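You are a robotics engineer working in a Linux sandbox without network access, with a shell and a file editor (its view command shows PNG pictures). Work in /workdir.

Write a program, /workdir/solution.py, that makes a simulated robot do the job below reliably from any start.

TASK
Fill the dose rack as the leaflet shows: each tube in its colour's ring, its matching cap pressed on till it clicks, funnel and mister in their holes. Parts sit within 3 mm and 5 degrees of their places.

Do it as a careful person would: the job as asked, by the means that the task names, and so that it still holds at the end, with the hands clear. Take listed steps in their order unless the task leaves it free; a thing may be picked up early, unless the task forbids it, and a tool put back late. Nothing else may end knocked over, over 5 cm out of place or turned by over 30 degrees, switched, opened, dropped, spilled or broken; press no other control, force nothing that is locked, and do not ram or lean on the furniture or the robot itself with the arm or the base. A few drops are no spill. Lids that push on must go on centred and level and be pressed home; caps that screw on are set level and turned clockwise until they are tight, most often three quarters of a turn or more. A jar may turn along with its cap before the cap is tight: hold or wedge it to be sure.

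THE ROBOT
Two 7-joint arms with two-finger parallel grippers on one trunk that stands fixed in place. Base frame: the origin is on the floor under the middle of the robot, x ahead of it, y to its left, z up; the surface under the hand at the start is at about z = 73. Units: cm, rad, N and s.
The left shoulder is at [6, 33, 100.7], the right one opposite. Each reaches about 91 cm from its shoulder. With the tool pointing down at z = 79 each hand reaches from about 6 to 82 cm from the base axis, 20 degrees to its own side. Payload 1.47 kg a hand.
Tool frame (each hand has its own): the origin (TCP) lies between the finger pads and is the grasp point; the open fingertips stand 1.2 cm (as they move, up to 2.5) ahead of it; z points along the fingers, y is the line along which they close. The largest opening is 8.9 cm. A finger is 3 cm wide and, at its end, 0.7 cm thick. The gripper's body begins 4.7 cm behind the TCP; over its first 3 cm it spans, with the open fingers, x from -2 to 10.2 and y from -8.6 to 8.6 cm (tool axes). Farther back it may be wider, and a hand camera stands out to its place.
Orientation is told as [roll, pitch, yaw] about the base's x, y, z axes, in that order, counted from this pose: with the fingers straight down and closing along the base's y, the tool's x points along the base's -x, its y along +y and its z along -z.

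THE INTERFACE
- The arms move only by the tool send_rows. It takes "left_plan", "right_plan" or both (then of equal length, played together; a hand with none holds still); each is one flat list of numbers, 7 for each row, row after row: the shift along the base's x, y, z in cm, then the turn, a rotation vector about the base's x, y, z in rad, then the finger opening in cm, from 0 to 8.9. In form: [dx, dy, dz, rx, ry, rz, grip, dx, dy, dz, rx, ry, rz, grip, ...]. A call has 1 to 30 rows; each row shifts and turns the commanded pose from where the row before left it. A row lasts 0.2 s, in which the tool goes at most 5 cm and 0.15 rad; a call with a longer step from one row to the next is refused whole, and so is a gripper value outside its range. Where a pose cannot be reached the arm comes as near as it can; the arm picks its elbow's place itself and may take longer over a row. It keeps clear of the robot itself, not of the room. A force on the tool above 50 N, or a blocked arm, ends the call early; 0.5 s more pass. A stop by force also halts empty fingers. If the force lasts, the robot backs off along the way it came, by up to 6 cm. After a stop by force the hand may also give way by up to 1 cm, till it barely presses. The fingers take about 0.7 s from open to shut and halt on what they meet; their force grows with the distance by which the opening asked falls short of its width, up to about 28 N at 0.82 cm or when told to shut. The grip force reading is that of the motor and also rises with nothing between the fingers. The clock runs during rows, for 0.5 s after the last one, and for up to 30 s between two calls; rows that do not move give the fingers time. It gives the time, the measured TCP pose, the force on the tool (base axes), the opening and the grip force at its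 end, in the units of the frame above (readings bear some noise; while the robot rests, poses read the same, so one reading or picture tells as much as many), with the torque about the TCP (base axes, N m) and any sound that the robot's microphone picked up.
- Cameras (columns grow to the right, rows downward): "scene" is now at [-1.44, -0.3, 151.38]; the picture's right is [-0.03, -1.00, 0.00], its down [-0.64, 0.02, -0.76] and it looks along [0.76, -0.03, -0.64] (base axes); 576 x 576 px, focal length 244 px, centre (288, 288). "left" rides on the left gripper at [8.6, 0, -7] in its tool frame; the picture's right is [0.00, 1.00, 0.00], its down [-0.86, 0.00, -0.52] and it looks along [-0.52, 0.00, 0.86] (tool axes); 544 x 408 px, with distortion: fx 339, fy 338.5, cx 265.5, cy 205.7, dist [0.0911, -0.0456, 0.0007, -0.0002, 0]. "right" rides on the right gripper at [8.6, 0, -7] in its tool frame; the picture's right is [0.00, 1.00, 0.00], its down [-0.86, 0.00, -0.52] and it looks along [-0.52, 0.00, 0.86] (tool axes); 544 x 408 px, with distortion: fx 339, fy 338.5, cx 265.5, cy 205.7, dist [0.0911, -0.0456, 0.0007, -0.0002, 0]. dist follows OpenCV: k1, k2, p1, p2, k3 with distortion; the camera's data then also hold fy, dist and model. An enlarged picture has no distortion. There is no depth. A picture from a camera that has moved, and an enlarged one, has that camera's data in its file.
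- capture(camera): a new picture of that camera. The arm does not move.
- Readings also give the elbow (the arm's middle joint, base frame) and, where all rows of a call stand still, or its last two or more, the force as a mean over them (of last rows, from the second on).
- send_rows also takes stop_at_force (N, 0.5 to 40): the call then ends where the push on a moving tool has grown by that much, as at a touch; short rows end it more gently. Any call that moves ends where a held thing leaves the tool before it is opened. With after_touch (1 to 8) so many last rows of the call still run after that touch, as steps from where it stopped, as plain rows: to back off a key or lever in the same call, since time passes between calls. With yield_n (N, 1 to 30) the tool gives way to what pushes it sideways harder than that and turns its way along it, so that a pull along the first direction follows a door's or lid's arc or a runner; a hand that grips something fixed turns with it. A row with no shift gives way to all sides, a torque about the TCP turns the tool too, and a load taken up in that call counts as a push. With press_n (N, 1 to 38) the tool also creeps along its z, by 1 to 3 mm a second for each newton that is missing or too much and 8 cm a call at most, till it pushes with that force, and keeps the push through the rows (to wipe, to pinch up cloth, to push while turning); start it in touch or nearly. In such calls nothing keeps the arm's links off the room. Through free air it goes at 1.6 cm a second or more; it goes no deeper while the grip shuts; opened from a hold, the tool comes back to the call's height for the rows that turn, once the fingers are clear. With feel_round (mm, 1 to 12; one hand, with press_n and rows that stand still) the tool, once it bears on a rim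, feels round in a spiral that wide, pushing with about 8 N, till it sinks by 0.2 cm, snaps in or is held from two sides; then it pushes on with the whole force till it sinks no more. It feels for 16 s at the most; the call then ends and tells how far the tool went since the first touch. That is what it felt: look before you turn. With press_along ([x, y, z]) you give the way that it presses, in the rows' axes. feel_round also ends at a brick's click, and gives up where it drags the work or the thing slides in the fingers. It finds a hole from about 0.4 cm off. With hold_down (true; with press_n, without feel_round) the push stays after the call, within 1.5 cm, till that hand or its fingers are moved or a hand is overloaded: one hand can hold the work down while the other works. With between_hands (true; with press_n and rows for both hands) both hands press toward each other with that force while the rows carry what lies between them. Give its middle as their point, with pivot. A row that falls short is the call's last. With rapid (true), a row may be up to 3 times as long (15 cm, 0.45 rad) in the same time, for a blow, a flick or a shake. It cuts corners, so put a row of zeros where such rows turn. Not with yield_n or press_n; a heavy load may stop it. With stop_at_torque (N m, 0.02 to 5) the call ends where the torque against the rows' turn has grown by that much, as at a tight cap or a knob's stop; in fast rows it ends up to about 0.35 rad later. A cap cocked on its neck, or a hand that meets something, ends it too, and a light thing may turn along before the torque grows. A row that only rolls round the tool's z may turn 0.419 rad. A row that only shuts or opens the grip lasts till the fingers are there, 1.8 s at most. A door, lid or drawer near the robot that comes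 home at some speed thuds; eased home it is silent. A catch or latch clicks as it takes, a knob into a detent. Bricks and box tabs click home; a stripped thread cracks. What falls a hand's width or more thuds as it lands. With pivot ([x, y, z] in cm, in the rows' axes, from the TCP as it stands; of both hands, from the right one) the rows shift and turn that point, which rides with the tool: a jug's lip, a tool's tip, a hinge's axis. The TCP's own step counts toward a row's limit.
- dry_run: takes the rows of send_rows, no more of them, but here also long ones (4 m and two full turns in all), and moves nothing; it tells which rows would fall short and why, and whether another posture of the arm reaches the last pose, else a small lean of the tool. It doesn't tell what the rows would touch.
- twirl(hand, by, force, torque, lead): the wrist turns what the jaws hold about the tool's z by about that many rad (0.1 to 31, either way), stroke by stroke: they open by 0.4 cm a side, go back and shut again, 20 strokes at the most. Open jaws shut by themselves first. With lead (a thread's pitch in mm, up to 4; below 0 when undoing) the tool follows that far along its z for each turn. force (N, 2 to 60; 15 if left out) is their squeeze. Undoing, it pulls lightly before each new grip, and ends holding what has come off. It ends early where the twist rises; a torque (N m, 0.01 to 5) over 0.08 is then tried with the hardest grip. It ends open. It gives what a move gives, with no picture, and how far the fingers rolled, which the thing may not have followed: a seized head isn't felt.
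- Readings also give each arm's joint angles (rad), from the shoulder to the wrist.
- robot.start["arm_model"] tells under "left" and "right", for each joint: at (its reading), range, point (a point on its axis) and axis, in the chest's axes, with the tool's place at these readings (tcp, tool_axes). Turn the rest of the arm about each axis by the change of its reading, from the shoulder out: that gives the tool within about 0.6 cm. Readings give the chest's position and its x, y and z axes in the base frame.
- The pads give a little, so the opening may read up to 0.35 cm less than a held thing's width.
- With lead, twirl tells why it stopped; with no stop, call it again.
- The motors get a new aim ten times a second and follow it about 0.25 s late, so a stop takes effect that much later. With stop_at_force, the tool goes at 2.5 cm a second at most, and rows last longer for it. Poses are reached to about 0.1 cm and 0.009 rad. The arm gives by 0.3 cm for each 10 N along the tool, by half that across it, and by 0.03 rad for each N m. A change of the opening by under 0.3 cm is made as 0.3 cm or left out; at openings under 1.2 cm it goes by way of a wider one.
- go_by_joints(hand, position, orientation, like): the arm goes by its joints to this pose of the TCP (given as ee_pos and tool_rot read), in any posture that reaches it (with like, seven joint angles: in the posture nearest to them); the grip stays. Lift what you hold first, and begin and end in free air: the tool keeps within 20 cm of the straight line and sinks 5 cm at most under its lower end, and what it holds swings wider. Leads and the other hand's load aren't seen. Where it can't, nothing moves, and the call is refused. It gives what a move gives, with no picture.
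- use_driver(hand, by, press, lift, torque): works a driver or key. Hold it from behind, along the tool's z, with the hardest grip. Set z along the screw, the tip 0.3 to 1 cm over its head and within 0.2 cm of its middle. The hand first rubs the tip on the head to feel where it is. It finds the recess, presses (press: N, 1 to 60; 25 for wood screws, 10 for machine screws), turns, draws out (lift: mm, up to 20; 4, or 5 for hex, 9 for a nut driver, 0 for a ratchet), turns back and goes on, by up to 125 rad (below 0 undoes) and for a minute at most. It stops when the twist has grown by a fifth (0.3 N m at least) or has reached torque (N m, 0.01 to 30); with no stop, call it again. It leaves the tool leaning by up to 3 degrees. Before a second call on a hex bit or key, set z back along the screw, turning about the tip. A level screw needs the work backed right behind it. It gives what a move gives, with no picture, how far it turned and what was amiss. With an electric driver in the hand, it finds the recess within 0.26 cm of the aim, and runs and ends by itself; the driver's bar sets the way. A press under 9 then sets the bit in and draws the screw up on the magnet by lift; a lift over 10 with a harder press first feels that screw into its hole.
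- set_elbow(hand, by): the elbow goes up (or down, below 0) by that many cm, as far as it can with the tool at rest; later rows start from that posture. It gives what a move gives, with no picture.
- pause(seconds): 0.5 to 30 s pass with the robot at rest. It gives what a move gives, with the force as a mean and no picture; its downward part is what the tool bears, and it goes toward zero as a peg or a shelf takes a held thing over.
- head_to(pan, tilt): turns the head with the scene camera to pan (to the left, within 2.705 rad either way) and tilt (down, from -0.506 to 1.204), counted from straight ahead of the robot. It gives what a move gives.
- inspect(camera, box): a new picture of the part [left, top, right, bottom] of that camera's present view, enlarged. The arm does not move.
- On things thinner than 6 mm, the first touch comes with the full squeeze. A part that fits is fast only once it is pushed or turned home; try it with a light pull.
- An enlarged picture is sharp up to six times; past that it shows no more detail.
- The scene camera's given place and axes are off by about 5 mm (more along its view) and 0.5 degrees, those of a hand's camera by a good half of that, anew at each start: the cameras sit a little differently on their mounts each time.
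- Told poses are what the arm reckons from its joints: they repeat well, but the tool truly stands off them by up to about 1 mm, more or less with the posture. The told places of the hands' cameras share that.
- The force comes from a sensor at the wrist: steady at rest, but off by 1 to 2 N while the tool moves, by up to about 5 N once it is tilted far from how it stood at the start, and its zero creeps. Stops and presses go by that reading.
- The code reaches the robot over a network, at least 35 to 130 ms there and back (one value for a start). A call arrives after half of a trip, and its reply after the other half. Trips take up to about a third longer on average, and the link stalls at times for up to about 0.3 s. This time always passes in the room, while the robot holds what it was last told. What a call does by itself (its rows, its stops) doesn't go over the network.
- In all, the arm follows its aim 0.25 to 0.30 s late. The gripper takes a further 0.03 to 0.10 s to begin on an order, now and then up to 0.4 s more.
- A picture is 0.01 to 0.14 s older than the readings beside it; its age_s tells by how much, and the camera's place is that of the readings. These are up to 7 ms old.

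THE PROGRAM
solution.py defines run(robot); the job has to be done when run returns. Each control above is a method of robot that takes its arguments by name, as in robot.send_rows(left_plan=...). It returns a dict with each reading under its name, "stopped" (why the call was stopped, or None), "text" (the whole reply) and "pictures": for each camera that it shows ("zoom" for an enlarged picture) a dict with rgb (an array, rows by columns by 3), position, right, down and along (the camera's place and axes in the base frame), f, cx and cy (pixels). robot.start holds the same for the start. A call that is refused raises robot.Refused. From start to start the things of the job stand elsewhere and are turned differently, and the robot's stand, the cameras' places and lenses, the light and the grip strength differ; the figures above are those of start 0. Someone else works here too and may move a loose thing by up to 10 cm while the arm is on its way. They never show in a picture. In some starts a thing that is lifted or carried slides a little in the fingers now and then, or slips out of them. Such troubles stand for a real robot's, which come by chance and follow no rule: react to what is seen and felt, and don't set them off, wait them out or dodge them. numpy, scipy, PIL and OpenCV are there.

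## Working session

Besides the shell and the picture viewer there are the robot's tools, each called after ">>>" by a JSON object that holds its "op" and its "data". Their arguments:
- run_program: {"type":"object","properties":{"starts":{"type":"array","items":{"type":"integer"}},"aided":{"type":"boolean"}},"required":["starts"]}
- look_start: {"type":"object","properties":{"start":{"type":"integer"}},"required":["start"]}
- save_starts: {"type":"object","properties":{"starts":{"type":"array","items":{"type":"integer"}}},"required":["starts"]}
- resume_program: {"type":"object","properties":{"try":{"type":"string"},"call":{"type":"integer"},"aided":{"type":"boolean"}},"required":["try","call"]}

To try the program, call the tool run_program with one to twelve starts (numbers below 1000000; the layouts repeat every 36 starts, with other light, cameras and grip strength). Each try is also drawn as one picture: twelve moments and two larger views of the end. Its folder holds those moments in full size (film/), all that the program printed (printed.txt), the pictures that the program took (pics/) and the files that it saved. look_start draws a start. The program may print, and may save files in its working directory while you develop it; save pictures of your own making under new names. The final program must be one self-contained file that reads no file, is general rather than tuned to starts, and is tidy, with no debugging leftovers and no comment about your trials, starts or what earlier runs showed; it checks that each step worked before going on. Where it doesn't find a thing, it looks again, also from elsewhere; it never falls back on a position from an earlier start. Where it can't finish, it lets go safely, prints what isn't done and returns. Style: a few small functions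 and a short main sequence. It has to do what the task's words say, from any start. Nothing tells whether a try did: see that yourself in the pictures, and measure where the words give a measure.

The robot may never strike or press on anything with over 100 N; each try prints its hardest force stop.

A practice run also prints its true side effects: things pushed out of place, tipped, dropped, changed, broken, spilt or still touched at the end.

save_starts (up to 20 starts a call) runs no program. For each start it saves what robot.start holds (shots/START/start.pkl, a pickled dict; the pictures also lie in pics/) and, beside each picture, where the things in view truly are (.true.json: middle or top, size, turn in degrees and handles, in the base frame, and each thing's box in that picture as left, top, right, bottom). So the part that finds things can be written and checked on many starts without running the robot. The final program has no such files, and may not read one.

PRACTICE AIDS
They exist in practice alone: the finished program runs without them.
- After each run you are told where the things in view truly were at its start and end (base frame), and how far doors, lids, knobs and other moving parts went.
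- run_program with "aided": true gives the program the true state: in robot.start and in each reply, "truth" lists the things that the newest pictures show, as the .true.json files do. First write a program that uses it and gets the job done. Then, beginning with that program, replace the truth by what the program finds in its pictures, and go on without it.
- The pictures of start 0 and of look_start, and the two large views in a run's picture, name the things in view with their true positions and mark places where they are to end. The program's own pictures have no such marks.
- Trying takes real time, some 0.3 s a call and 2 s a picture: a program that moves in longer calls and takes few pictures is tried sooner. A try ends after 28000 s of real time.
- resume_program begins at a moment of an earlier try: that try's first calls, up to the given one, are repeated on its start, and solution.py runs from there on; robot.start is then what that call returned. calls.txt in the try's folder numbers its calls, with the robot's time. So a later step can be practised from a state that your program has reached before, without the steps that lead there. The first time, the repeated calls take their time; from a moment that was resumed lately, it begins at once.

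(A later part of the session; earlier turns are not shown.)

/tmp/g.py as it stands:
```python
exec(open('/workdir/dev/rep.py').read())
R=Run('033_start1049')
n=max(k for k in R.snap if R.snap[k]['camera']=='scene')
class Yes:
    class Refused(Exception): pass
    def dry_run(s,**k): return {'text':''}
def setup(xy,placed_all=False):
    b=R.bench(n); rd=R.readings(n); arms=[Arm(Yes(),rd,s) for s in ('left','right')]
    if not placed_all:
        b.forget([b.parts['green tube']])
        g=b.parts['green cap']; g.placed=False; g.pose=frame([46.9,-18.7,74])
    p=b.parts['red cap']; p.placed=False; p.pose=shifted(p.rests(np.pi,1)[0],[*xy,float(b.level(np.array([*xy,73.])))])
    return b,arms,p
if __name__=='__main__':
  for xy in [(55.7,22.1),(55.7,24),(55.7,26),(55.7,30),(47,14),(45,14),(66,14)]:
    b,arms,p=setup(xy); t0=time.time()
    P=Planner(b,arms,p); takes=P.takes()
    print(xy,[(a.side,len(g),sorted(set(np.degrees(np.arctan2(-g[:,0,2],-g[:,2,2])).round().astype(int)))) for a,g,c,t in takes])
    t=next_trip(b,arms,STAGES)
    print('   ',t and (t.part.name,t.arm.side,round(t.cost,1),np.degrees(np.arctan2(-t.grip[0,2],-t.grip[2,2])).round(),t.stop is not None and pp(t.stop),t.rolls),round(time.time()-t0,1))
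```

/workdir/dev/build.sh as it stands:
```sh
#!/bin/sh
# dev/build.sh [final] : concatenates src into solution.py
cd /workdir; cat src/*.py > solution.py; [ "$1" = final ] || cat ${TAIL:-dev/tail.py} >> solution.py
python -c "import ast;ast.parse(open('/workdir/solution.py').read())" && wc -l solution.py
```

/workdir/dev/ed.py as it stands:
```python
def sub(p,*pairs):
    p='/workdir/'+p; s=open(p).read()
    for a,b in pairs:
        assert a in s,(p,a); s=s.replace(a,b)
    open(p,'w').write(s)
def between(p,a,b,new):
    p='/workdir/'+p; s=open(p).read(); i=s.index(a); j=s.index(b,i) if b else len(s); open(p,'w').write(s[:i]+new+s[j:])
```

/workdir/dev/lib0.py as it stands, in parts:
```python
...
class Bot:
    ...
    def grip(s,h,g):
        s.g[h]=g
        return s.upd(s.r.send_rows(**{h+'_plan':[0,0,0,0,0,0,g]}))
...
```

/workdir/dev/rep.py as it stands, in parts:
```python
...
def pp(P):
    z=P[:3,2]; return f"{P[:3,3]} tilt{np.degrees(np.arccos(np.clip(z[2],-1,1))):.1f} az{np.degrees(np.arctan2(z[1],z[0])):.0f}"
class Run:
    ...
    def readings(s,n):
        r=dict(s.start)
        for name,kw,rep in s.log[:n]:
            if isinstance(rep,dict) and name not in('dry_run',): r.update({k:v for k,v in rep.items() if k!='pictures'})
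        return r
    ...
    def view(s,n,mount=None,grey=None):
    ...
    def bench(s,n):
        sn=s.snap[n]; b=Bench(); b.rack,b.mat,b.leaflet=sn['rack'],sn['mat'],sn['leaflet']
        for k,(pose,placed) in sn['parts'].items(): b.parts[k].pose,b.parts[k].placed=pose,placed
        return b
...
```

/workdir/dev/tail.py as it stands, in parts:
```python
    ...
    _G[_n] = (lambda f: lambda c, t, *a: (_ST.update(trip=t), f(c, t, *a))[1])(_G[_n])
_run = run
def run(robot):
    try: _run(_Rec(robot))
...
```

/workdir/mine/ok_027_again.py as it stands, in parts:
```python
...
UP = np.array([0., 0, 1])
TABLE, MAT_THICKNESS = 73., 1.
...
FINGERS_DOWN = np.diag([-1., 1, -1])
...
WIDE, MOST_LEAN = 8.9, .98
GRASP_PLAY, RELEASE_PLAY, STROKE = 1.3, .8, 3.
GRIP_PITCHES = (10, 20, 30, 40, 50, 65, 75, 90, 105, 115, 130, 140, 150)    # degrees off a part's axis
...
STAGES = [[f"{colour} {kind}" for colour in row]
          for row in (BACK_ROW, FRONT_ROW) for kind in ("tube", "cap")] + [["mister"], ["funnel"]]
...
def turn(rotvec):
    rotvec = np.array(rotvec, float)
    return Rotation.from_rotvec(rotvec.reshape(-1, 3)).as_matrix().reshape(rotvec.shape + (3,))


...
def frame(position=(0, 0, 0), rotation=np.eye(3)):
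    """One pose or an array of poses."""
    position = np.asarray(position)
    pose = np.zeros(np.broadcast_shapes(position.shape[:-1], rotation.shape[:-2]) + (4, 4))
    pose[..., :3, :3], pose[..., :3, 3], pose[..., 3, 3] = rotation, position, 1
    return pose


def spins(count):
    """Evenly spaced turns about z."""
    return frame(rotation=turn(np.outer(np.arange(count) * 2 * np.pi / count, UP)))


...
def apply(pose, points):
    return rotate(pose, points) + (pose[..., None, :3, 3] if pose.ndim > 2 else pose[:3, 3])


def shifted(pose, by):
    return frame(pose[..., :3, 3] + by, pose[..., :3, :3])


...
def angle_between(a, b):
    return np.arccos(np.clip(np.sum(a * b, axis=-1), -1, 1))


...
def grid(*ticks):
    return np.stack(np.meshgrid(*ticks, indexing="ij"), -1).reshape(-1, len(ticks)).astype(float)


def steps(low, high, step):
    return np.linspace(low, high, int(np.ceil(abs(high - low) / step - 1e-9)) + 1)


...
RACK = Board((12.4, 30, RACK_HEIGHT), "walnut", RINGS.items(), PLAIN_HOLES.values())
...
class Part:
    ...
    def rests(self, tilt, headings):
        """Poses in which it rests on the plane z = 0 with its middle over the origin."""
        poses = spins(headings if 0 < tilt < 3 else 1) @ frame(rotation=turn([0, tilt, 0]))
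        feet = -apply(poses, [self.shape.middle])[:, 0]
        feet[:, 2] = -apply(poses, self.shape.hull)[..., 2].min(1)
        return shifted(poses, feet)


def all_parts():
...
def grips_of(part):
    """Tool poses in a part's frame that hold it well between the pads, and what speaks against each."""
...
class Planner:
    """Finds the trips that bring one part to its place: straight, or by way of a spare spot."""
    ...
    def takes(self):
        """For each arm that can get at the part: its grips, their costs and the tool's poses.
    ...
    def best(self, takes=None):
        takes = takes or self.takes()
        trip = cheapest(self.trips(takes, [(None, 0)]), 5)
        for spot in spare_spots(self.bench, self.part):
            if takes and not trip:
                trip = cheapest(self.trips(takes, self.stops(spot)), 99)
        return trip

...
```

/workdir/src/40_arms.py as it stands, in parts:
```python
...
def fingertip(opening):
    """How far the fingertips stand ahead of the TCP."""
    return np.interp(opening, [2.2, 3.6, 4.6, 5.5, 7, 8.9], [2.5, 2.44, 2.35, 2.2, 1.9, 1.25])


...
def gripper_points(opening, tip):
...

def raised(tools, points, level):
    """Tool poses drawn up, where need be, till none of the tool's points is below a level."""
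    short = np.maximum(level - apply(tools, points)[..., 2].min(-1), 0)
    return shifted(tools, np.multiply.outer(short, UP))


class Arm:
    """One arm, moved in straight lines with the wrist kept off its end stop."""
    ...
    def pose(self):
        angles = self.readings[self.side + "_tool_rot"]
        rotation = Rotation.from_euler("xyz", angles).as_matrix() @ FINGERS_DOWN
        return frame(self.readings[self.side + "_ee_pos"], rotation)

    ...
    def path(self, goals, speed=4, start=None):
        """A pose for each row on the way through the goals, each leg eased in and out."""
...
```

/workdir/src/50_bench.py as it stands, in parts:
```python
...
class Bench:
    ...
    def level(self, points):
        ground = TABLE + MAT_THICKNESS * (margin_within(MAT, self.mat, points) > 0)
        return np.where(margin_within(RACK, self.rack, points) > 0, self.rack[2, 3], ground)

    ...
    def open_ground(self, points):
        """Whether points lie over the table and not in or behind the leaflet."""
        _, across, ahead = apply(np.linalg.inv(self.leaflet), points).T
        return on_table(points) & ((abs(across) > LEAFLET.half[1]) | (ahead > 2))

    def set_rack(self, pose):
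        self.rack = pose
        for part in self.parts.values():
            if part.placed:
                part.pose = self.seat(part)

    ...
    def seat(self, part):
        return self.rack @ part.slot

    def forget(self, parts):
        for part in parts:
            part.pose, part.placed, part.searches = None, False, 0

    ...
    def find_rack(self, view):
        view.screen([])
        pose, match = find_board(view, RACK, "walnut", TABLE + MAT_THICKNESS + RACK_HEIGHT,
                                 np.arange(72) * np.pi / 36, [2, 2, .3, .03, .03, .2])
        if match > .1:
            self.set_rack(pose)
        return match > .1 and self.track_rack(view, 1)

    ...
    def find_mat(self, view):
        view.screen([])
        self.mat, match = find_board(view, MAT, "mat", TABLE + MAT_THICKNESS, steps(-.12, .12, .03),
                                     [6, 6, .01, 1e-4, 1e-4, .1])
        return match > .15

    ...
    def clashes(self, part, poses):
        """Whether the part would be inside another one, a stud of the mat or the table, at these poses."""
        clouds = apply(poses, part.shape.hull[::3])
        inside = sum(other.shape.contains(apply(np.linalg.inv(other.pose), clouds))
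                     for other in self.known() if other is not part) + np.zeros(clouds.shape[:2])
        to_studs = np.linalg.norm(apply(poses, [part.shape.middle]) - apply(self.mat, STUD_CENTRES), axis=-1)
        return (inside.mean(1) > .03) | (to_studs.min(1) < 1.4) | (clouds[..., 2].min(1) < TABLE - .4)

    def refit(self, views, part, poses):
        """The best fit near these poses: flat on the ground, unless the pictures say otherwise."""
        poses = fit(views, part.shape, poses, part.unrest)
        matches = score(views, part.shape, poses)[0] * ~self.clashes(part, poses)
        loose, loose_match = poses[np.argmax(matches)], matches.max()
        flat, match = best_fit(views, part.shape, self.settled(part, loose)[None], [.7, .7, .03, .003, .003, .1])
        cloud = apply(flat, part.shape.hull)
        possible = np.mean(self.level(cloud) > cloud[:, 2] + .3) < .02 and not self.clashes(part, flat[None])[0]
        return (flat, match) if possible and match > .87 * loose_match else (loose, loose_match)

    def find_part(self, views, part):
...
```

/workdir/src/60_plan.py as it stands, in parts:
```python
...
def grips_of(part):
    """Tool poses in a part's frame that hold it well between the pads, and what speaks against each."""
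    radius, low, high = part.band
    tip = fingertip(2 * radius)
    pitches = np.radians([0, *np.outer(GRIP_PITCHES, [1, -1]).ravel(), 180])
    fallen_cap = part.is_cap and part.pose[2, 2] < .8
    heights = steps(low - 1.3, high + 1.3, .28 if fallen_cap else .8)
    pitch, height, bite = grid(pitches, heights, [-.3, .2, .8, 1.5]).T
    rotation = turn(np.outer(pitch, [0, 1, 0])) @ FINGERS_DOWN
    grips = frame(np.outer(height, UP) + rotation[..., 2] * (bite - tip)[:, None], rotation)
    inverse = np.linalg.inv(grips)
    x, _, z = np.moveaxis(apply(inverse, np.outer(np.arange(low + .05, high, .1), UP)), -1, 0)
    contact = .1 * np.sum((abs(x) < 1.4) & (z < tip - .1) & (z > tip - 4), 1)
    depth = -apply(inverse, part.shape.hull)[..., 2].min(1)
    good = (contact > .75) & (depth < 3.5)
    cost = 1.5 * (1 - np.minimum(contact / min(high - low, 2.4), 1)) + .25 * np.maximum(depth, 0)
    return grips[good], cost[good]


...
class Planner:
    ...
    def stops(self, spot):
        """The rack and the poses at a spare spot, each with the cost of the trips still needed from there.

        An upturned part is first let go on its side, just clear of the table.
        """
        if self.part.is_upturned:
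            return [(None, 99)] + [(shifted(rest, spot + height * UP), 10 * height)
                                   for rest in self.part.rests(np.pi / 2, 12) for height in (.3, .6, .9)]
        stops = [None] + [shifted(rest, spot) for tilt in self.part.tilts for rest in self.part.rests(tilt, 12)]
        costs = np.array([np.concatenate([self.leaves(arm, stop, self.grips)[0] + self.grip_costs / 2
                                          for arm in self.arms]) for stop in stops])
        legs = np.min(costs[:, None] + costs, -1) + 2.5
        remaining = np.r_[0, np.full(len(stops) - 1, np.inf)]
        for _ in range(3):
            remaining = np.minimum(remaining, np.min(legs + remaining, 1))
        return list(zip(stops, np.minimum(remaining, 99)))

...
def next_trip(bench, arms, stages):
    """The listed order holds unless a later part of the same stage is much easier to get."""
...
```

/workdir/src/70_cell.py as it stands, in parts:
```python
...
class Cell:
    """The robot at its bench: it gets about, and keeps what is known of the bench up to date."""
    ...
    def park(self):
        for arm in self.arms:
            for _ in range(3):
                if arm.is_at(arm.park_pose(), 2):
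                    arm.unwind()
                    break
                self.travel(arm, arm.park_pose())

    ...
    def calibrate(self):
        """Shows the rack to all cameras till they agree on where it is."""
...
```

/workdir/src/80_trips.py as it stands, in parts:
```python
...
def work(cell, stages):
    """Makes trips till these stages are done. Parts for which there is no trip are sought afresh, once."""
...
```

```bash
cd /workdir && cat > /tmp/j.py <<'E'
exec(open('/tmp/g.py').read().split("if __name__")[0])
def pit(gg): return sorted(set(np.degrees(np.arctan2(-gg[:,0,2],-gg[:,2,2])).round().astype(int).tolist()))
for xy in [(55.7,22.05),(55.7,30),(35,0),(40,25),(70,-25)]:
  for dz in (-.1,-.05,-.02,0,.03):
    b,arms,p=setup(xy,True); p.pose=shifted(p.pose,[0,0,dz]); P=Planner(b,arms,p); takes=P.takes(); t=P.best()
    print(xy,dz,[(a.side,len(gg),pit(gg)) for a,gg,c,tt in takes], t and (round(t.cost,1),pit(t.grip[None]),pp(t.stop)))
g,c=grips_of(p); 
pts=gripper_points(2*1.94+GRASP_PLAY,fingertip(3.88)); P0=p.rests(np.pi,1)[0]
low=apply(P0@g,pts)[...,2].min(1); pitch=np.degrees(np.arctan2(-g[:,0,2],-g[:,2,2])).round()
for q in (180,150,140,130,115,-150,-140,-130,-115): print(q,np.sort(low[abs(pitch-q)<1])[::-1][:5] if q!=180 else np.sort(low[abs(abs(pitch)-q)<1])[::-1][:5])
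E
python /tmp/j.py
```

```text
(55.7, 22.05) -0.1 [('left', 3, [180])] None
(55.7, 22.05) -0.05 [('left', 3, [180])] None
(55.7, 22.05) -0.02 [('left', 3, [180])] None
(55.7, 22.05) 0 [('left', 7, [-140, -130, 140, 180])] (np.float64(11.6), [-130], '[35.   -1.01 75.52] tilt90.0 az90')
(55.7, 22.05) 0.03 [('left', 8, [-140, -130, 140, 180])] (np.float64(9.8), [-130], '[35.   -1.01 75.52] tilt90.0 az90')
(55.7, 30) -0.1 [('left', 3, [180])] None
(55.7, 30) -0.05 [('left', 3, [180])] None
(55.7, 30) -0.02 [('left', 3, [180])] None
(55.7, 30) 0 [('left', 7, [-140, -130, 140, 180]), ('right', 3, [-140, -130, 140])] (np.float64(11.3), [-130], '[35.51  0.88 75.52] tilt90.0 az-120')
(55.7, 30) 0.03 [('left', 8, [-140, -130, 140, 180]), ('right', 3, [-140, -130, 140])] (np.float64(9.5), [-130], '[35.51  0.88 75.52] tilt90.0 az-120')
(35, 0) -0.1 [('left', 3, [180]), ('right', 3, [180])] None
(35, 0) -0.05 [('left', 3, [180]), ('right', 3, [180])] None
(35, 0) -0.02 [('left', 3, [180]), ('right', 3, [180])] None
(35, 0) 0 [('left', 7, [-140, -130, 140, 180]), ('right', 7, [-140, -130, 140, 180])] (np.float64(12.0), [-130], '[35.   -1.01 75.52] tilt90.0 az90')
(35, 0) 0.03 [('left', 8, [-140, -130, 140, 180]), ('right', 8, [-140, -130, 140, 180])] (np.float64(10.2), [-130], '[35.   -1.01 75.52] tilt90.0 az90')
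(40, 25) -0.1 [('right', 3, [180])] None
(40, 25) -0.05 [('right', 3, [180])] None
(40, 25) -0.02 [('right', 3, [180])] None
(40, 25) 0 [('left', 2, [-140, 140]), ('right', 7, [-140, -130, 140, 180])] (np.float64(11.1), [-130], '[35.51  0.88 75.52] tilt90.0 az-120')
(40, 25) 0.03 [('left', 2, [-140, 140]), ('right', 8, [-140, -130, 140, 180])] (np.float64(9.3), [-130], '[35.51  0.88 75.52] tilt90.0 az-120')
(70, -25) -0.1 [('right', 3, [180])] None
(70, -25) -0.05 [('right', 3, [180])] None
(70, -25) -0.02 [('right', 3, [180])] None
(70, -25) 0 [('left', 1, [-130]), ('right', 7, [-140, -130, 140, 180])] (np.float64(11.2), [-130], '[35.51  0.88 75.52] tilt90.0 az-120')
(70, -25) 0.03 [('left', 1, [-130]), ('right', 8, [-140, -130, 140, 180])] (np.float64(9.4), [-130], '[35.    1.01 75.52] tilt90.0 az-90')
180 [0.42 0.42 0.28 0.19 0.15]
150 [-0.02 -0.24 -0.28 -0.3  -0.52]
140 [ 0.19 -0.09 -0.37 -0.38 -0.48]
130 [-1.48 -1.76 -1.86 -2.03 -2.14]
115 [-4.67 -4.94 -4.96 -5.22 -5.24]
-150 [-0.02 -0.24 -0.28 -0.3  -0.52]
-140 [ 0.19 -0.09 -0.37 -0.38 -0.48]
-130 [ 0.18 -0.1  -0.2  -0.37 -0.48]
-115 [ 0.31  0.04  0.02 -0.24 -0.26]
```

```bash
cd /workdir && cat > /tmp/k.py <<'E'
exec(open('/workdir/dev/rep.py').read())
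parts=all_parts()
def table(part,tilt,hstep):
    radius,low,high=part.bands[-1 if tilt>3 else 0]; tip=fingertip(2*radius)
    pitches=np.radians([0,*np.outer(GRIP_PITCHES,[1,-1]).ravel(),180])
    pitch,height,bite=grid(pitches,steps(low-1.3,high+1.3,hstep),[-.3,.2,.8,1.5]).T
    rotation=turn(np.outer(pitch,[0,1,0]))@FINGERS_DOWN
    grips=frame(np.outer(height,UP)+rotation[...,2]*(bite-tip)[:,None],rotation); inv=np.linalg.inv(grips)
    x,_,z=np.moveaxis(apply(inv,np.outer(np.arange(low+.05,high,.1),UP)),-1,0)
    contact=.1*np.sum((abs(x)<1.4)&(z<tip-.1)&(z>tip-4),1); depth=-apply(inv,part.shape.hull)[...,2].min(1)
    pts=gripper_points(2*radius+GRASP_PLAY,tip); P0=part.rests(tilt,1)[0]
    tools=P0@spins(4)[:,None]@grips; lowz=apply(tools,pts)[...,2].min(-1); lean=angle_between(tools[...,:3,2],-UP)
    lowz=np.where(lean<MOST_LEAN,lowz,-9).max(0)
    for q in np.unique(pitch):
        m=(pitch==q)&(depth<3.5)
        row=[lowz[m&(contact>c)].max(initial=-9) for c in (.75,.65,.55)]
        if max(row)>0: print('   ',round(np.degrees(q)),np.round(row,2))
for name,tilt,hs in [('red cap',np.pi,.28),('red cap',np.pi,.14),('red cap',np.pi/2,.28),('red cap',0,.8),('mister',np.pi/2,.8),('funnel',np.pi,.8),('funnel',1.265,.8)]:
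    print(name,round(tilt,2),hs); table(parts[name],tilt,hs)
E
python /tmp/k.py
```

```text
red cap 3.14 0.28
    -150 [-0.02 -0.02  0.26]
    -140 [0.19 0.19 0.19]
    -130 [0.18 0.18 0.18]
    140 [0.19 0.19 0.19]
    150 [-0.02 -0.02  0.26]
    180 [0.42 0.56 0.56]
red cap 3.14 0.14
    -150 [-0.02  0.12  0.26]
    -140 [0.19 0.33 0.33]
    -130 [0.18 0.32 0.32]
    140 [0.19 0.33 0.33]
    150 [-0.02  0.12  0.26]
    180 [0.42 0.56 0.61]
red cap 1.57 0.28
    -130 [1.16 1.16 1.16]
    -115 [1.09 1.09 1.54]
    -105 [1.33 1.33 1.33]
    -90 [1.72 1.72 1.72]
    -75 [1.33 1.33 1.33]
    -65 [1.09 1.09 1.54]
    -50 [1.16 1.16 1.16]
    -40 [0.93 0.93 0.93]
    50 [1.16 1.16 1.16]
    65 [1.09 1.09 1.54]
    75 [1.33 1.33 1.33]
    90 [1.72 1.72 1.72]
    105 [1.33 1.33 1.33]
    115 [1.09 1.09 1.54]
    130 [1.16 1.16 1.16]
    140 [0.93 0.93 0.93]
red cap 0 0.8
    -40 [0.38 0.38 0.38]
    -30 [0.45 0.45 0.46]
    -20 [0.58 0.58 0.72]
    -10 [0.78 0.78 1.  ]
    0 [1.02 1.02 1.27]
    10 [0.78 0.78 1.  ]
    20 [0.58 0.58 0.72]
    30 [0.45 0.45 0.46]
    40 [0.38 0.38 0.38]
    50 [0.37 0.37 0.82]
mister 1.57 0.8
    -130 [0.28 0.28 0.28]
    -115 [0.21 0.21 0.67]
    -105 [0.45 0.45 0.45]
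    -90 [0.85 0.85 0.85]
    -75 [0.45 0.45 0.45]
    -65 [0.21 0.21 0.67]
    -50 [0.28 0.28 0.28]
    -40 [0.05 0.05 0.05]
    50 [0.28 0.28 0.28]
    65 [0.21 0.21 0.67]
    75 [0.45 0.45 0.45]
    90 [0.85 0.85 0.85]
    105 [0.45 0.45 0.45]
    115 [0.21 0.21 0.67]
    130 [0.28 0.28 0.28]
    140 [0.05 0.05 0.05]
funnel 3.14 0.8
    -150 [4.16 4.16 4.16]
    -140 [4.09 4.09 4.09]
    -130 [4.08 4.08 4.08]
    130 [2.46 2.46 2.46]
    140 [4.09 4.09 4.09]
    150 [4.16 4.16 4.16]
    180 [4.73 4.73 4.73]
funnel 1.26 0.8
    -115 [1.83 1.83 2.2 ]
    -105 [2.15 2.15 2.15]
    -90 [2.49 2.49 2.49]
    -75 [2.44 2.44 2.66]
    -65 [2.31 2.31 2.58]
    -50 [2.17 2.17 2.17]
    -40 [1.91 1.91 1.91]
    -30 [1.66 1.66 1.66]
    -20 [1.44 1.44 1.44]
    30 [1.55 1.55 1.55]
    40 [1.91 1.91 1.91]
    50 [2.17 2.17 2.17]
    65 [2.31 2.31 2.58]
    75 [2.44 2.44 2.66]
    90 [2.49 2.49 2.49]
    105 [2.15 2.15 2.15]
    115 [1.96 1.96 2.32]
```

```bash
cd /workdir && cat > /tmp/e.py <<'E'
exec(open('/workdir/dev/ed.py').read())
sub('src/40_arms.py',
('''def raised(tools, points, level):
    """Tool poses drawn up, where need be, till none of the tool's points is below a level."""
    short = np.maximum(level - apply(tools, points)[..., 2].min(-1), 0)
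    return shifted(tools, np.multiply.outer(short, UP))
''','''def raised(poses, points, level):
    """Poses drawn up, where need be, till none of the points that ride with them is below a level."""
    short = np.maximum(level - apply(poses, points)[..., 2].min(-1), 0)
    return shifted(poses, np.multiply.outer(short, UP))
'''))
sub('src/50_bench.py',
('''        return (flat, match) if possible and match > .87 * loose_match else (loose, loose_match)
''','''        pose, match = (flat, match) if possible and match > .87 * loose_match else (loose, loose_match)
        return raised(pose, part.shape.hull, min(self.level(cloud).min(), TABLE + MAT_THICKNESS)), match
'''))
sub('src/60_plan.py',
('''    fallen_cap = part.is_cap and part.pose[2, 2] < .8
    heights = steps(low - 1.3, high + 1.3, .28 if fallen_cap else .8)
''','''    fallen_cap = part.is_cap and part.pose[2, 2] < .8
    spacing, least_contact = (.14, .65) if fallen_cap else (.8, .75)
    heights = steps(low - 1.3, high + 1.3, spacing)
'''),
("good = (contact > .75) &","good = (contact > least_contact) &"),
('''        An upturned part is first let go on its side, just clear of the table.
        """
        if self.part.is_upturned:
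            return [(None, 99)] + [(shifted(rest, spot + height * UP), 10 * height)
                                   for rest in self.part.rests(np.pi / 2, 12) for height in (.3, .6, .9)]
''','''        An upturned part is first let go on its side, just clear of the table, or failing that moved as it is.
        """
        if self.part.is_upturned:
            return [(None, 99), (shifted(self.part.rests(np.pi, 1)[0], spot), 25),
                    *((shifted(rest, spot + height * UP), 10 * height)
                      for rest in self.part.rests(np.pi / 2, 12) for height in (.3, .6, .9))]
'''))
E
python /tmp/e.py && python /tmp/j.py 2>&1 | head -25 | cut -c1-230
cat > /tmp/l.py <<'E'
exec(open('/tmp/g.py').read().split("if __name__")[0])
name,tilt=sys.argv[1],float(sys.argv[2]); rng=np.random.default_rng(1); T=[]
print(name,tilt,'rows x=34..82, columns y=+50..-50; digit = ok, R = roll, U = moved upturned, - = none, blank = no room')
for x in np.arange(82,33,-4.):
    line=''
    for y in np.arange(50,-51,-5.):
        b=R.bench(n); arms=[Arm(Yes(),R.readings(n),s) for s in ('left','right')]; p=b.parts[name]; p.placed=False
        if name.endswith('tube'): b.forget([b.parts[name.replace('tube','cap')]])
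        spot=np.array([x,y,73.]); spot[2]=b.level(spot)
        p.pose=frame(spot,turn(rng.uniform(0,6.3)*UP))@p.rests(min(p.tilts,key=lambda t:abs(t-tilt)),1)[0]
        c=p.cloud
        if b.clashes(p,p.pose[None])[0] or (b.level(c)>c[:,2]+.05).any() or not b.open_ground(c).all() or spot[2]>75: line+='  '; continue
        t0=time.time(); t=next_trip(b,arms,STAGES); T.append(time.time()-t0)
        line+=' '+('-' if t is None else 'R' if t.rolls else 'U' if t.stop is not None and t.stop[2,2]<-.8 else str(min(int(t.cost/3),9)))
    print(f'{x:3.0f}',line,flush=True)
print('time',np.median(T).round(1),np.max(T).round(1))
E
(timeout 560 python /tmp/l.py "red cap" 3.14 > /tmp/l1.txt & timeout 560 python /tmp/l.py "funnel" 3.14 > /tmp/l2.txt; wait); cat /tmp/l1.txt /tmp/l2.txt
```

```text
(55.7, 22.05) -0.1 [('left', 13, [-140, -130, 140, 180])] (np.float64(9.9), [-130], '[35.   -1.01 75.52] tilt90.0 az90')
(55.7, 22.05) -0.05 [('left', 13, [-140, -130, 140, 180])] (np.float64(9.8), [140], '[35.51  0.88 75.52] tilt90.0 az-120')
(55.7, 22.05) -0.02 [('left', 13, [-140, -130, 140, 180])] (np.float64(9.2), [-130], '[35.   -1.01 75.52] tilt90.0 az90')
(55.7, 22.05) 0 [('left', 17, [-140, -130, 140, 180])] (np.float64(9.2), [-130], '[35.   -1.01 75.52] tilt90.0 az90')
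(55.7, 22.05) 0.03 [('left', 18, [-140, -130, 140, 180])] (np.float64(9.2), [-130], '[35.   -1.01 75.52] tilt90.0 az90')
(55.7, 30) -0.1 [('left', 13, [-140, -130, 140, 180]), ('right', 3, [-140, -130, 140])] (np.float64(9.6), [-130], '[35.51  0.88 75.52] tilt90.0 az-120')
(55.7, 30) -0.05 [('left', 13, [-140, -130, 140, 180]), ('right', 3, [-140, -130, 140])] (np.float64(9.6), [-130], '[35.51  0.88 75.52] tilt90.0 az-120')
(55.7, 30) -0.02 [('left', 13, [-140, -130, 140, 180]), ('right', 3, [-140, -130, 140])] (np.float64(8.9), [-130], '[35.    1.01 75.52] tilt90.0 az-90')
(55.7, 30) 0 [('left', 17, [-140, -130, 140, 180]), ('right', 6, [-140, -130, 140])] (np.float64(8.9), [-130], '[35.    1.01 75.52] tilt90.0 az-90')
(55.7, 30) 0.03 [('left', 18, [-140, -130, 140, 180]), ('right', 6, [-140, -130, 140])] (np.float64(8.9), [-130], '[35.    1.01 75.52] tilt90.0 az-90')
(35, 0) -0.1 [('left', 13, [-140, -130, 140, 180]), ('right', 13, [-140, -130, 140, 180])] (np.float64(10.3), [-130], '[35.   -1.01 75.52] tilt90.0 az90')
(35, 0) -0.05 [('left', 13, [-140, -130, 140, 180]), ('right', 13, [-140, -130, 140, 180])] (np.float64(9.8), [140], '[35.51  0.88 75.52] tilt90.0 az-120')
(35, 0) -0.02 [('left', 13, [-140, -130, 140, 180]), ('right', 13, [-140, -130, 140, 180])] (np.float64(9.6), [-130], '[35.   -1.01 75.52] tilt90.0 az90')
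(35, 0) 0 [('left', 17, [-140, -130, 140, 180]), ('right', 17, [-140, -130, 140, 180])] (np.float64(9.6), [-130], '[35.   -1.01 75.52] tilt90.0 az90')
(35, 0) 0.03 [('left', 18, [-140, -130, 140, 180]), ('right', 18, [-140, -130, 140, 180])] (np.float64(9.6), [-130], '[35.   -1.01 75.52] tilt90.0 az90')
(40, 25) -0.1 [('left', 2, [-140, 140]), ('right', 13, [-140, -130, 140, 180])] (np.float64(9.4), [-130], '[35.51  0.88 75.52] tilt90.0 az-120')
(40, 25) -0.05 [('left', 2, [-140, 140]), ('right', 13, [-140, -130, 140, 180])] (np.float64(9.4), [-130], '[35.51  0.88 75.52] tilt90.0 az-120')
(40, 25) -0.02 [('left', 2, [-140, 140]), ('right', 13, [-140, -130, 140, 180])] (np.float64(8.7), [-130], '[35.51  0.88 75.52] tilt90.0 az-120')
(40, 25) 0 [('left', 4, [-140, 140]), ('right', 17, [-140, -130, 140, 180])] (np.float64(8.7), [-130], '[35.51  0.88 75.52] tilt90.0 az-120')
(40, 25) 0.03 [('left', 4, [-140, 140]), ('right', 18, [-140, -130, 140, 180])] (np.float64(8.7), [-130], '[35.51  0.88 75.52] tilt90.0 az-120')
(70, -25) -0.1 [('left', 1, [-130]), ('right', 13, [-140, -130, 140, 180])] (np.float64(9.5), [-130], '[35.51  0.88 75.52] tilt90.0 az-120')
(70, -25) -0.05 [('left', 1, [-130]), ('right', 13, [-140, -130, 140, 180])] (np.float64(9.5), [-130], '[35.    1.01 75.52] tilt90.0 az-90')
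(70, -25) -0.02 [('left', 1, [-130]), ('right', 13, [-140, -130, 140, 180])] (np.float64(8.8), [-130], '[35.51  0.88 75.52] tilt90.0 az-120')
(70, -25) 0 [('left', 2, [-130]), ('right', 17, [-140, -130, 140, 180])] (np.float64(8.7), [-130], '[35.51  0.88 75.52] tilt90.0 az-120')
(70, -25) 0.03 [('left', 2, [-130]), ('right', 18, [-140, -130, 140, 180])] (np.float64(8.7), [-130], '[35.51  0.88 75.52] tilt90.0 az-120')
red cap 3.14 rows x=34..82, columns y=+50..-50; digit = ok, R = roll, U = moved upturned, - = none, blank = no room
 82  2 2 2 3                   4 2 2 2 2 2 2 2
 78  2                                     2 2
 74  2   2 2 2 2 2 2 2 2 2 2 2 2 2 2 2 2   2 2
 70  2   2 2 2 2 2 2 2 2 2 2 2 2 2 2 2 2   2 2
 66  2   3 2 2 2 3 - - - - - U 3 2 2 2 3   2 2
 62  2     3 2 2 3             3 2 2 3     2 2
 58  3   3 3 3 2 -             U 2 2 3 3   3 3
 54  3   3 3 2 2 U             U 2 2 2 3   3 3
 50  3   3 2 2 2 3             3 2 2 2 2   3 3
 46  3   3 2 2 2 2 2 2 3 3 3 2 2 2 2 2 2   3 3
 42  3 3 3 2 2 2 2 3 3 3 3 3 3 3 2 2 2 2 3 3 3
 38  3 3 2 2 2 2 2 2 3 3 3 3 3 2 2 2 2 2 2 3 3
 34  3 3 2 2 2 2 2 3 3 3 3 3 3 3 2 2 2 2 2 3 3
time 1.1 6.9
funnel 3.14 rows x=34..82, columns y=+50..-50; digit = ok, R = roll, U = moved upturned, - = none, blank = no room
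 82  1 1 1 1                   1 1 1 1 1 1 1 1
 78  1                                     1 1
 74  1   1 1                   1 1 1 1 1   1 1
 70  1   1 1 1 1 1 1 1 1 1 1 1 1 1 1 1 1   1 1
 66  1   1 1 1 1 1 1 2 2 2 1 2 1 1 1 1 1   1 1
 62  1   1 1 1 1                 1 1 1 1   1 1
 58  1   1 1 1 1                 1 1 1 1   1 1
 54  1   1 1 1 1                 1 1 1 1   1 1
 50  1   1 1 1 1                 1 1 1 1   1 1
 46  1   1 1 1 1 1 1 1 1 1 1 1 1 1 1 1 1   1 1
 42  1                                     1 1
 38  1 1 1 1 1 1 1 1 1 1 1 1 1 1 1 1 1 1 1 1 1
 34  1 1 1 1 1 1 1 1 1 1 1 1 1 1 1 1 1 1 1 1 1
time 1.5 2.5
```

```bash
cd /workdir && (timeout 570 sh -c 'python /tmp/l.py "red cap" 0; python /tmp/l.py "red tube" 1.57' > /tmp/l1.txt & timeout 570 sh -c 'python /tmp/l.py "red cap" 1.57' > /tmp/l2.txt; wait); cat /tmp/l1.txt /tmp/l2.txt
```

```text
red cap 0.0 rows x=34..82, columns y=+50..-50; digit = ok, R = roll, U = moved upturned, - = none, blank = no room
 82  2 1 1 1                   4 1 1 1 1 1 1 2
 78  1                                     1 1
 74  1   1 0 0 1 1 1 1 1 1 1 1 1 1 1 1 1   1 1
 70  0   0 0 0 0 0 0 0 1 1 1 1 1 1 1 1 1   1 1
 66  0   0 0 0 0 0 1 1 1 1 1 1 1 1 1 1 1   1 1
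 62  0     0 0 0 1             1 1 1 1     1 1
 58  0   1 0 0 0 1             1 1 1 1 1   1 1
 54  0   0 0 0 0 1             1 1 1 1 1   1 1
 50  0   1 1 1 1 1             0 1 1 1 1   1 1
 46  1   1 1 1 1 1 1 1 1 1 1 0 0 0 1 1 1   1 1
 42  1 1 1 1 1 1 1 1 1 1 1 1 1 0 0 1 1 1 1 1 1
 38  1 1 1 1 1 1 1 1 1 1 1 0 0 0 0 0 1 1 1 1 1
 34  1 1 1 1 1 1 1 1 1 1 1 0 0 0 0 0 1 1 1 1 1
time 0.3 2.3
red tube 1.57 rows x=34..82, columns y=+50..-50; digit = ok, R = roll, U = moved upturned, - = none, blank = no room
 82  1 2 2 2                     3 1 2 1 2 2 3
 78  2                                     1 2
 74  1   2 2   1       2 2 2 2 2 2 2 2 2   2 1
 70  1   1 1 1 2 2 2 2 2 2 2 2 1 2 2 2 1   2 1
 66  1   1 2 1 1 2       R     1 2 1 1 1   1 2
 62  1   1 2 1 1                 1 1 2     2 1
 58  2   1 2 1 1 R             R 2 1 1 2   1 1
 54  1   1 2 1 1                 2 1 1 2   2 2
 50  1   1 1 1 2               1 2 1 2 1   1 2
 46  2   1 2 1 2 1 1   2 2     1 1 1 1 2   1 1
 42  2     1                       1 1     1 1
red cap 1.57 rows x=34..82, columns y=+50..-50; digit = ok, R = roll, U = moved upturned, - = none, blank = no room
 82  3 3 3 4                   4 3 2 3 2 3 3 3
 78  3 3 3 3                               2 3
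 74  2   3 3 3 3 3 3 2 3 3 3 3 3 3 3 3 3   3 2
```

```bash
cd /workdir && cat > /tmp/e.py <<'E'
exec(open('/workdir/dev/ed.py').read())
sub('src/60_plan.py',
('''    spacing, least_contact = (.14, .65) if fallen_cap else (.8, .75)
    heights = steps(low - 1.3, high + 1.3, spacing)
''','''    heights = steps(low - 1.3, high + 1.3, .8 if not fallen_cap else .14 if part.is_upturned else .28)
'''),
("good = (contact > least_contact) &","good = (contact > (.65 if part.is_upturned else .75)) &"))
t=open('/workdir/dev/tail.py').read()
t=t.replace("_run = run\n",'''def _run(robot):
    cell = Cell(robot)
    assert cell.calibrate()
    b = cell.bench
    b.parts['green tube'].searches = 9
    for name, p in b.parts.items():
        if name.split()[0] not in ('green', 'mister', 'funnel') and name != 'red cap':
            p.placed, p.pose = True, b.seat(p)
    work(cell, [['red cap']])
    cell.park()
    print('red cap placed', b.parts['red cap'].placed)
''')
open('/workdir/dev/tail_red.py','w').write(t)
E
python /tmp/e.py && TAIL=dev/tail_red.py dev/build.sh; ls runs/032_start1049/pics | grep -v zoom | head
```

```text
1762 solution.py
000_left.json
000_left.png
000_right.json
000_right.png
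000_scene.json
000_scene.png
```

>>> {"op": "resume_program", "data": {"try": "032_start1049", "call": 703}}

```text
start 1049: the program ran to its end; ended at 1292 s after 1 calls; force stops 0; side effects: none; picture: runs/034_start1049/film.png
truly, at the start (base frame, cm): walnut dose rack middle [56.5, 2.5, 75.7], turned -90.0 degrees; red dose tube middle [71.1, -17.1, 78.2], turned 126.0 degrees; yellow dose tube middle [70.4, -2.1, 78.2], turned 170.0 degrees; blue dose tube middle [82.4, -23.0, 74.8], turned -2.0 degrees; pink dose tube middle [72.1, 11.6, 78.2], turned 141.0 degrees; green dose tube middle [65.0, 48.4, 77.2], turned -171.0 degrees; purple dose tube middle [81.6, -17.4, 74.8], turned 86.0 degrees; orange dose tube middle [72.2, -9.8, 78.2], turned -72.0 degrees; white dose tube middle [63.2, 35.0, 78.2], turned -136.0 degrees; bean funnel middle [66.0, -37.7, 76.8], turned 60.0 degrees; bean mister middle [63.6, 42.5, 77.8], turned -37.0 degrees; red tube cap middle [46.3, 36.0, 75.0], turned 158.0 degrees; yellow tube cap middle [39.9, -17.5, 74.0], turned 113.0 degrees; blue tube cap middle [52.5, 37.4, 75.0], turned -93.0 degrees; pink tube cap middle [54.3, -35.3, 75.0], turned 50.0 degrees; green tube cap middle [46.9, -18.7, 75.0], turned -84.0 degrees
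truly, at the end (base frame, cm): walnut dose rack middle [56.5, 2.5, 75.7], turned -90.0 degrees; red dose tube middle [53.5, 14.1, 79.5], turned -132.0 degrees; yellow dose tube middle [53.5, 8.4, 79.5], turned -161.0 degrees; blue dose tube middle [53.6, 2.8, 79.5], turned -43.0 degrees; pink dose tube middle [53.5, -3.0, 79.5], turned -162.0 degrees; green dose tube middle [82.1, 85.6, 74.8], turned 66.0 degrees; purple dose tube middle [59.5, 8.4, 79.5], turned 101.0 degrees; orange dose tube middle [59.6, 2.6, 79.5], turned 20.0 degrees; white dose tube middle [59.6, -2.9, 79.5], turned -147.0 degrees; bean funnel middle [66.0, -37.7, 76.8], turned 60.0 degrees; bean mister middle [63.6, 42.5, 77.8], turned -37.0 degrees; red tube cap middle [55.7, 22.1, 75.0], turned -47.0 degrees; yellow tube cap middle [53.5, 8.4, 84.0], turned 177.0 degrees; blue tube cap middle [53.6, 2.8, 84.0], turned 145.0 degrees; pink tube cap middle [53.5, -3.0, 84.0], turned 27.0 degrees; green tube cap middle [46.9, -18.7, 75.0], turned -84.0 degrees
Traceback (most recent call last):
  File "solution.py", line 1757, in run
    try: _run(_Rec(robot))
         ~~~~^^^^^^^^^^^^^
  File "solution.py", line 1747, in _run
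    assert cell.calibrate()
           ~~~~~~~~~~~~~~^^
  File "solution.py", line 1426, in calibrate
    if not self.find_furnishings():
           ~~~~~~~~~~~~~~~~~~~~~^^
  File "solution.py", line 1416, in find_furnishings
    self.scene = self.cameras.look("scene")
                 ~~~~~~~~~~~~~~~~~^^^^^^^^^
  File "solution.py", line 1712, in g
    r = f(*a, **k); after(r, *a, **k); return r
  File "solution.py", line 821, in look
    picture = self.picture(name)
  File "solution.py", line 810, in picture
    first = self.robot.start["pictures"][name]
            ~~~~~~~~~~~~~~~~~~~~~~~~~~~~^^^^^^
KeyError: 'scene'
```

```bash
cd /workdir && cat > /tmp/e.py <<'E'
exec(open('/workdir/dev/ed.py').read())
sub('dev/tail_red.py',("def _run(robot):\n","def _run(robot):\n    robot.start.setdefault('pictures', {}).update({c: robot.r.capture(camera=c)['pictures'][c] for c in ('scene', 'left', 'right')})\n"))
E
python /tmp/e.py && TAIL=dev/tail_red.py dev/build.sh
```

```text
1763 solution.py
```

>>> {"op": "resume_program", "data": {"try": "032_start1049", "call": 703}}

```text
start 1049: the program ran to its end; ended at 1311 s after 39 calls; force stops 0; side effects: none; picture: runs/035_start1049/film.png
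truly, at the start (base frame, cm): walnut dose rack middle [56.5, 2.5, 75.7], turned -90.0 degrees; red dose tube middle [71.1, -17.1, 78.2], turned 126.0 degrees; yellow dose tube middle [70.4, -2.1, 78.2], turned 170.0 degrees; blue dose tube middle [82.4, -23.0, 74.8], turned -2.0 degrees; pink dose tube middle [72.1, 11.6, 78.2], turned 141.0 degrees; green dose tube middle [65.0, 48.4, 77.2], turned -171.0 degrees; purple dose tube middle [81.6, -17.4, 74.8], turned 86.0 degrees; orange dose tube middle [72.2, -9.8, 78.2], turned -72.0 degrees; white dose tube middle [63.2, 35.0, 78.2], turned -136.0 degrees; bean funnel middle [66.0, -37.7, 76.8], turned 60.0 degrees; bean mister middle [63.6, 42.5, 77.8], turned -37.0 degrees; red tube cap middle [46.3, 36.0, 75.0], turned 158.0 degrees; yellow tube cap middle [39.9, -17.5, 74.0], turned 113.0 degrees; blue tube cap middle [52.5, 37.4, 75.0], turned -93.0 degrees; pink tube cap middle [54.3, -35.3, 75.0], turned 50.0 degrees; green tube cap middle [46.9, -18.7, 75.0], turned -84.0 degrees
truly, at the end (base frame, cm): walnut dose rack middle [56.5, 2.5, 75.7], turned -90.0 degrees; red dose tube middle [53.5, 14.1, 79.5], turned -132.0 degrees; yellow dose tube middle [53.5, 8.4, 79.5], turned -161.0 degrees; blue dose tube middle [53.6, 2.8, 79.5], turned -43.0 degrees; pink dose tube middle [53.5, -3.0, 79.5], turned -162.0 degrees; green dose tube middle [82.1, 85.6, 74.8], turned 66.0 degrees; purple dose tube middle [59.5, 8.4, 79.5], turned 101.0 degrees; orange dose tube middle [59.6, 2.6, 79.5], turned 20.0 degrees; white dose tube middle [59.6, -2.9, 79.5], turned -147.0 degrees; bean funnel middle [66.0, -37.7, 76.8], turned 60.0 degrees; bean mister middle [63.6, 42.5, 77.8], turned -37.0 degrees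; red tube cap middle [55.7, 22.1, 75.0], turned -47.0 degrees; yellow tube cap middle [53.5, 8.4, 84.0], turned 177.0 degrees; blue tube cap middle [53.6, 2.8, 84.0], turned 145.0 degrees; pink tube cap middle [53.5, -3.0, 84.0], turned 27.0 degrees; green tube cap middle [46.9, -18.7, 75.0], turned -84.0 degrees
Traceback (most recent call last):
  File "solution.py", line 1758, in run
    try: _run(_Rec(robot))
         ~~~~^^^^^^^^^^^^^
  File "solution.py", line 1748, in _run
    assert cell.calibrate()
           ~~~~~~~~~~~~~~^^
AssertionError
```

```bash
cd /workdir && cut -c1-200 runs/035_start1049/log.txt | head -30; cat > /tmp/m.py <<'E'
exec(open('/workdir/dev/rep.py').read())
# re-finding a partly or wholly filled rack from scratch, with the placed parts known
for d in sorted(glob.glob('/workdir/runs/031_*')):
    R=Run(os.path.basename(d)); ns=[n for n in sorted(R.snap) if R.snap[n]['camera']=='scene']; out=[]
    for n in (ns[len(ns)//3],ns[2*len(ns)//3],ns[-1]):
        b=R.bench(n); v=R.view(n); old=b.rack.copy(); b.set_rack(shifted(old,[4,-7,0]))
        ok=b.find_rack(v); err=np.linalg.norm(apply(old,RACK.hull)-apply(b.rack,RACK.hull),axis=1).max()
        out.append(f"{sum(p.placed for p in b.parts.values())} placed {ok} err {err:.2f} mat {b.find_mat(v)}")
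    print(d[-4:],' | '.join(out),flush=True)
E
timeout 560 python /tmp/m.py
```

```text
[4 t1292 r9]   rack s [55.35  1.53 76.5 ] tilt0.8 az34 0.53
[8 t1294 r15]   rack s [55.4   1.36 76.6 ] tilt0.8 az47 0.53
[12 t1296 r20]   rack s [55.3   1.71 76.44] tilt0.8 az28 0.52
[16 t1299 r25]   rack s [55.35  1.53 76.5 ] tilt0.8 az34 0.53
[20 t1301 r31]   rack s [55.39  1.36 76.61] tilt0.8 az43 0.53
[24 t1304 r36]   rack s [55.3   1.71 76.44] tilt0.8 az29 0.53
[28 t1306 r41]   rack s [55.34  1.53 76.5 ] tilt0.8 az36 0.53
[32 t1308 r47]   rack s [55.4   1.36 76.61] tilt0.8 az44 0.53
[36 t1311 r52]   rack s [55.31  1.71 76.43] tilt0.8 az26 0.53
[36 t1311 r52] Traceback (most recent call last):
  File "solution.py", line 1758, in run
    try: _run(_Rec(robot))
         ~~~~^^^^^^^^^^^^^
  File "solution.py", line 1748, in _run
    assert cell.calibrate()
           ~~~~~~~~~~~~~~^^
AssertionError

1028 8 placed True err 0.08 mat True | 13 placed True err 0.15 mat True | 18 placed True err 0.12 mat True
1030 6 placed True err 0.23 mat True | 13 placed True err 0.45 mat True | 18 placed True err 0.36 mat True
1031 6 placed True err 0.03 mat True | 12 placed True err 0.05 mat True | 18 placed True err 0.09 mat True
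1032 6 placed True err 0.24 mat True | 12 placed True err 0.28 mat True | 18 placed True err 0.32 mat True
1033 7 placed True err 0.03 mat True | 12 placed True err 0.06 mat True | 18 placed True err 0.12 mat True
1034 6 placed True err 0.06 mat True | 12 placed True err 0.09 mat True | 18 placed True err 0.15 mat True
1035 5 placed True err 0.12 mat True | 13 placed True err 0.23 mat True | 18 placed True err 0.25 mat True
1036 6 placed True err 0.04 mat True | 13 placed True err 0.09 mat True | 18 placed True err 0.06 mat True
1037 6 placed True err 0.05 mat True | 12 placed True err 0.28 mat True | 18 placed True err 0.15 mat True
1038 6 placed True err 0.08 mat True | 12 placed True err 0.08 mat True | 18 placed True err 0.15 mat True
1039 7 placed True err 0.30 mat True | 14 placed True err 0.88 mat True | 18 placed True err 0.90 mat True
1040 6 placed True err 0.06 mat True | 12 placed True err 0.10 mat True | 18 placed True err 0.10 mat True
```

```bash
cd /workdir && cat > /tmp/e.py <<'E'
exec(open('/workdir/dev/ed.py').read())
sub('dev/tail_red.py',("    assert cell.calibrate()\n",""),("p.placed, p.pose = True, b.seat(p)\n","p.placed = True\n    assert cell.calibrate()\n"))
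E
python /tmp/e.py && TAIL=dev/tail_red.py dev/build.sh
```

```text
1763 solution.py
```

>>> {"op": "resume_program", "data": {"try": "032_start1049", "call": 703}}

```text
start 1049: the program ran to its end; ended at 1416 s after 76 calls; force stops 0; side effects: none; picture: runs/036_start1049/film.png
truly, at the start (base frame, cm): walnut dose rack middle [56.5, 2.5, 75.7], turned -90.0 degrees; red dose tube middle [71.1, -17.1, 78.2], turned 126.0 degrees; yellow dose tube middle [70.4, -2.1, 78.2], turned 170.0 degrees; blue dose tube middle [82.4, -23.0, 74.8], turned -2.0 degrees; pink dose tube middle [72.1, 11.6, 78.2], turned 141.0 degrees; green dose tube middle [65.0, 48.4, 77.2], turned -171.0 degrees; purple dose tube middle [81.6, -17.4, 74.8], turned 86.0 degrees; orange dose tube middle [72.2, -9.8, 78.2], turned -72.0 degrees; white dose tube middle [63.2, 35.0, 78.2], turned -136.0 degrees; bean funnel middle [66.0, -37.7, 76.8], turned 60.0 degrees; bean mister middle [63.6, 42.5, 77.8], turned -37.0 degrees; red tube cap middle [46.3, 36.0, 75.0], turned 158.0 degrees; yellow tube cap middle [39.9, -17.5, 74.0], turned 113.0 degrees; blue tube cap middle [52.5, 37.4, 75.0], turned -93.0 degrees; pink tube cap middle [54.3, -35.3, 75.0], turned 50.0 degrees; green tube cap middle [46.9, -18.7, 75.0], turned -84.0 degrees
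truly, at the end (base frame, cm): walnut dose rack middle [56.5, 2.5, 75.7], turned -90.0 degrees; red dose tube middle [53.5, 14.1, 79.5], turned -132.0 degrees; yellow dose tube middle [53.5, 8.4, 79.5], turned -161.0 degrees; blue dose tube middle [53.6, 2.8, 79.5], turned -43.0 degrees; pink dose tube middle [53.5, -3.0, 79.5], turned -162.0 degrees; green dose tube middle [82.1, 85.6, 74.8], turned 66.0 degrees; purple dose tube middle [59.5, 8.4, 79.5], turned 101.0 degrees; orange dose tube middle [59.6, 2.6, 79.5], turned 20.0 degrees; white dose tube middle [59.6, -2.9, 79.5], turned -147.0 degrees; bean funnel middle [66.0, -37.7, 76.8], turned 60.0 degrees; bean mister middle [63.6, 42.5, 77.8], turned -37.0 degrees; red tube cap middle [55.7, 22.1, 75.0], turned -47.0 degrees; yellow tube cap middle [53.5, 8.4, 84.0], turned 177.0 degrees; blue tube cap middle [53.6, 2.8, 84.0], turned 145.0 degrees; pink tube cap middle [53.5, -3.0, 84.0], turned 27.0 degrees; green tube cap middle [46.9, -18.7, 75.0], turned -84.0 degrees
Traceback (most recent call last):
  File "solution.py", line 1758, in run
    try: _run(_Rec(robot))
         ~~~~^^^^^^^^^^^^^
  File "solution.py", line 1753, in _run
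    assert cell.calibrate()
           ~~~~~~~~~~~~~~^^
AssertionError
```

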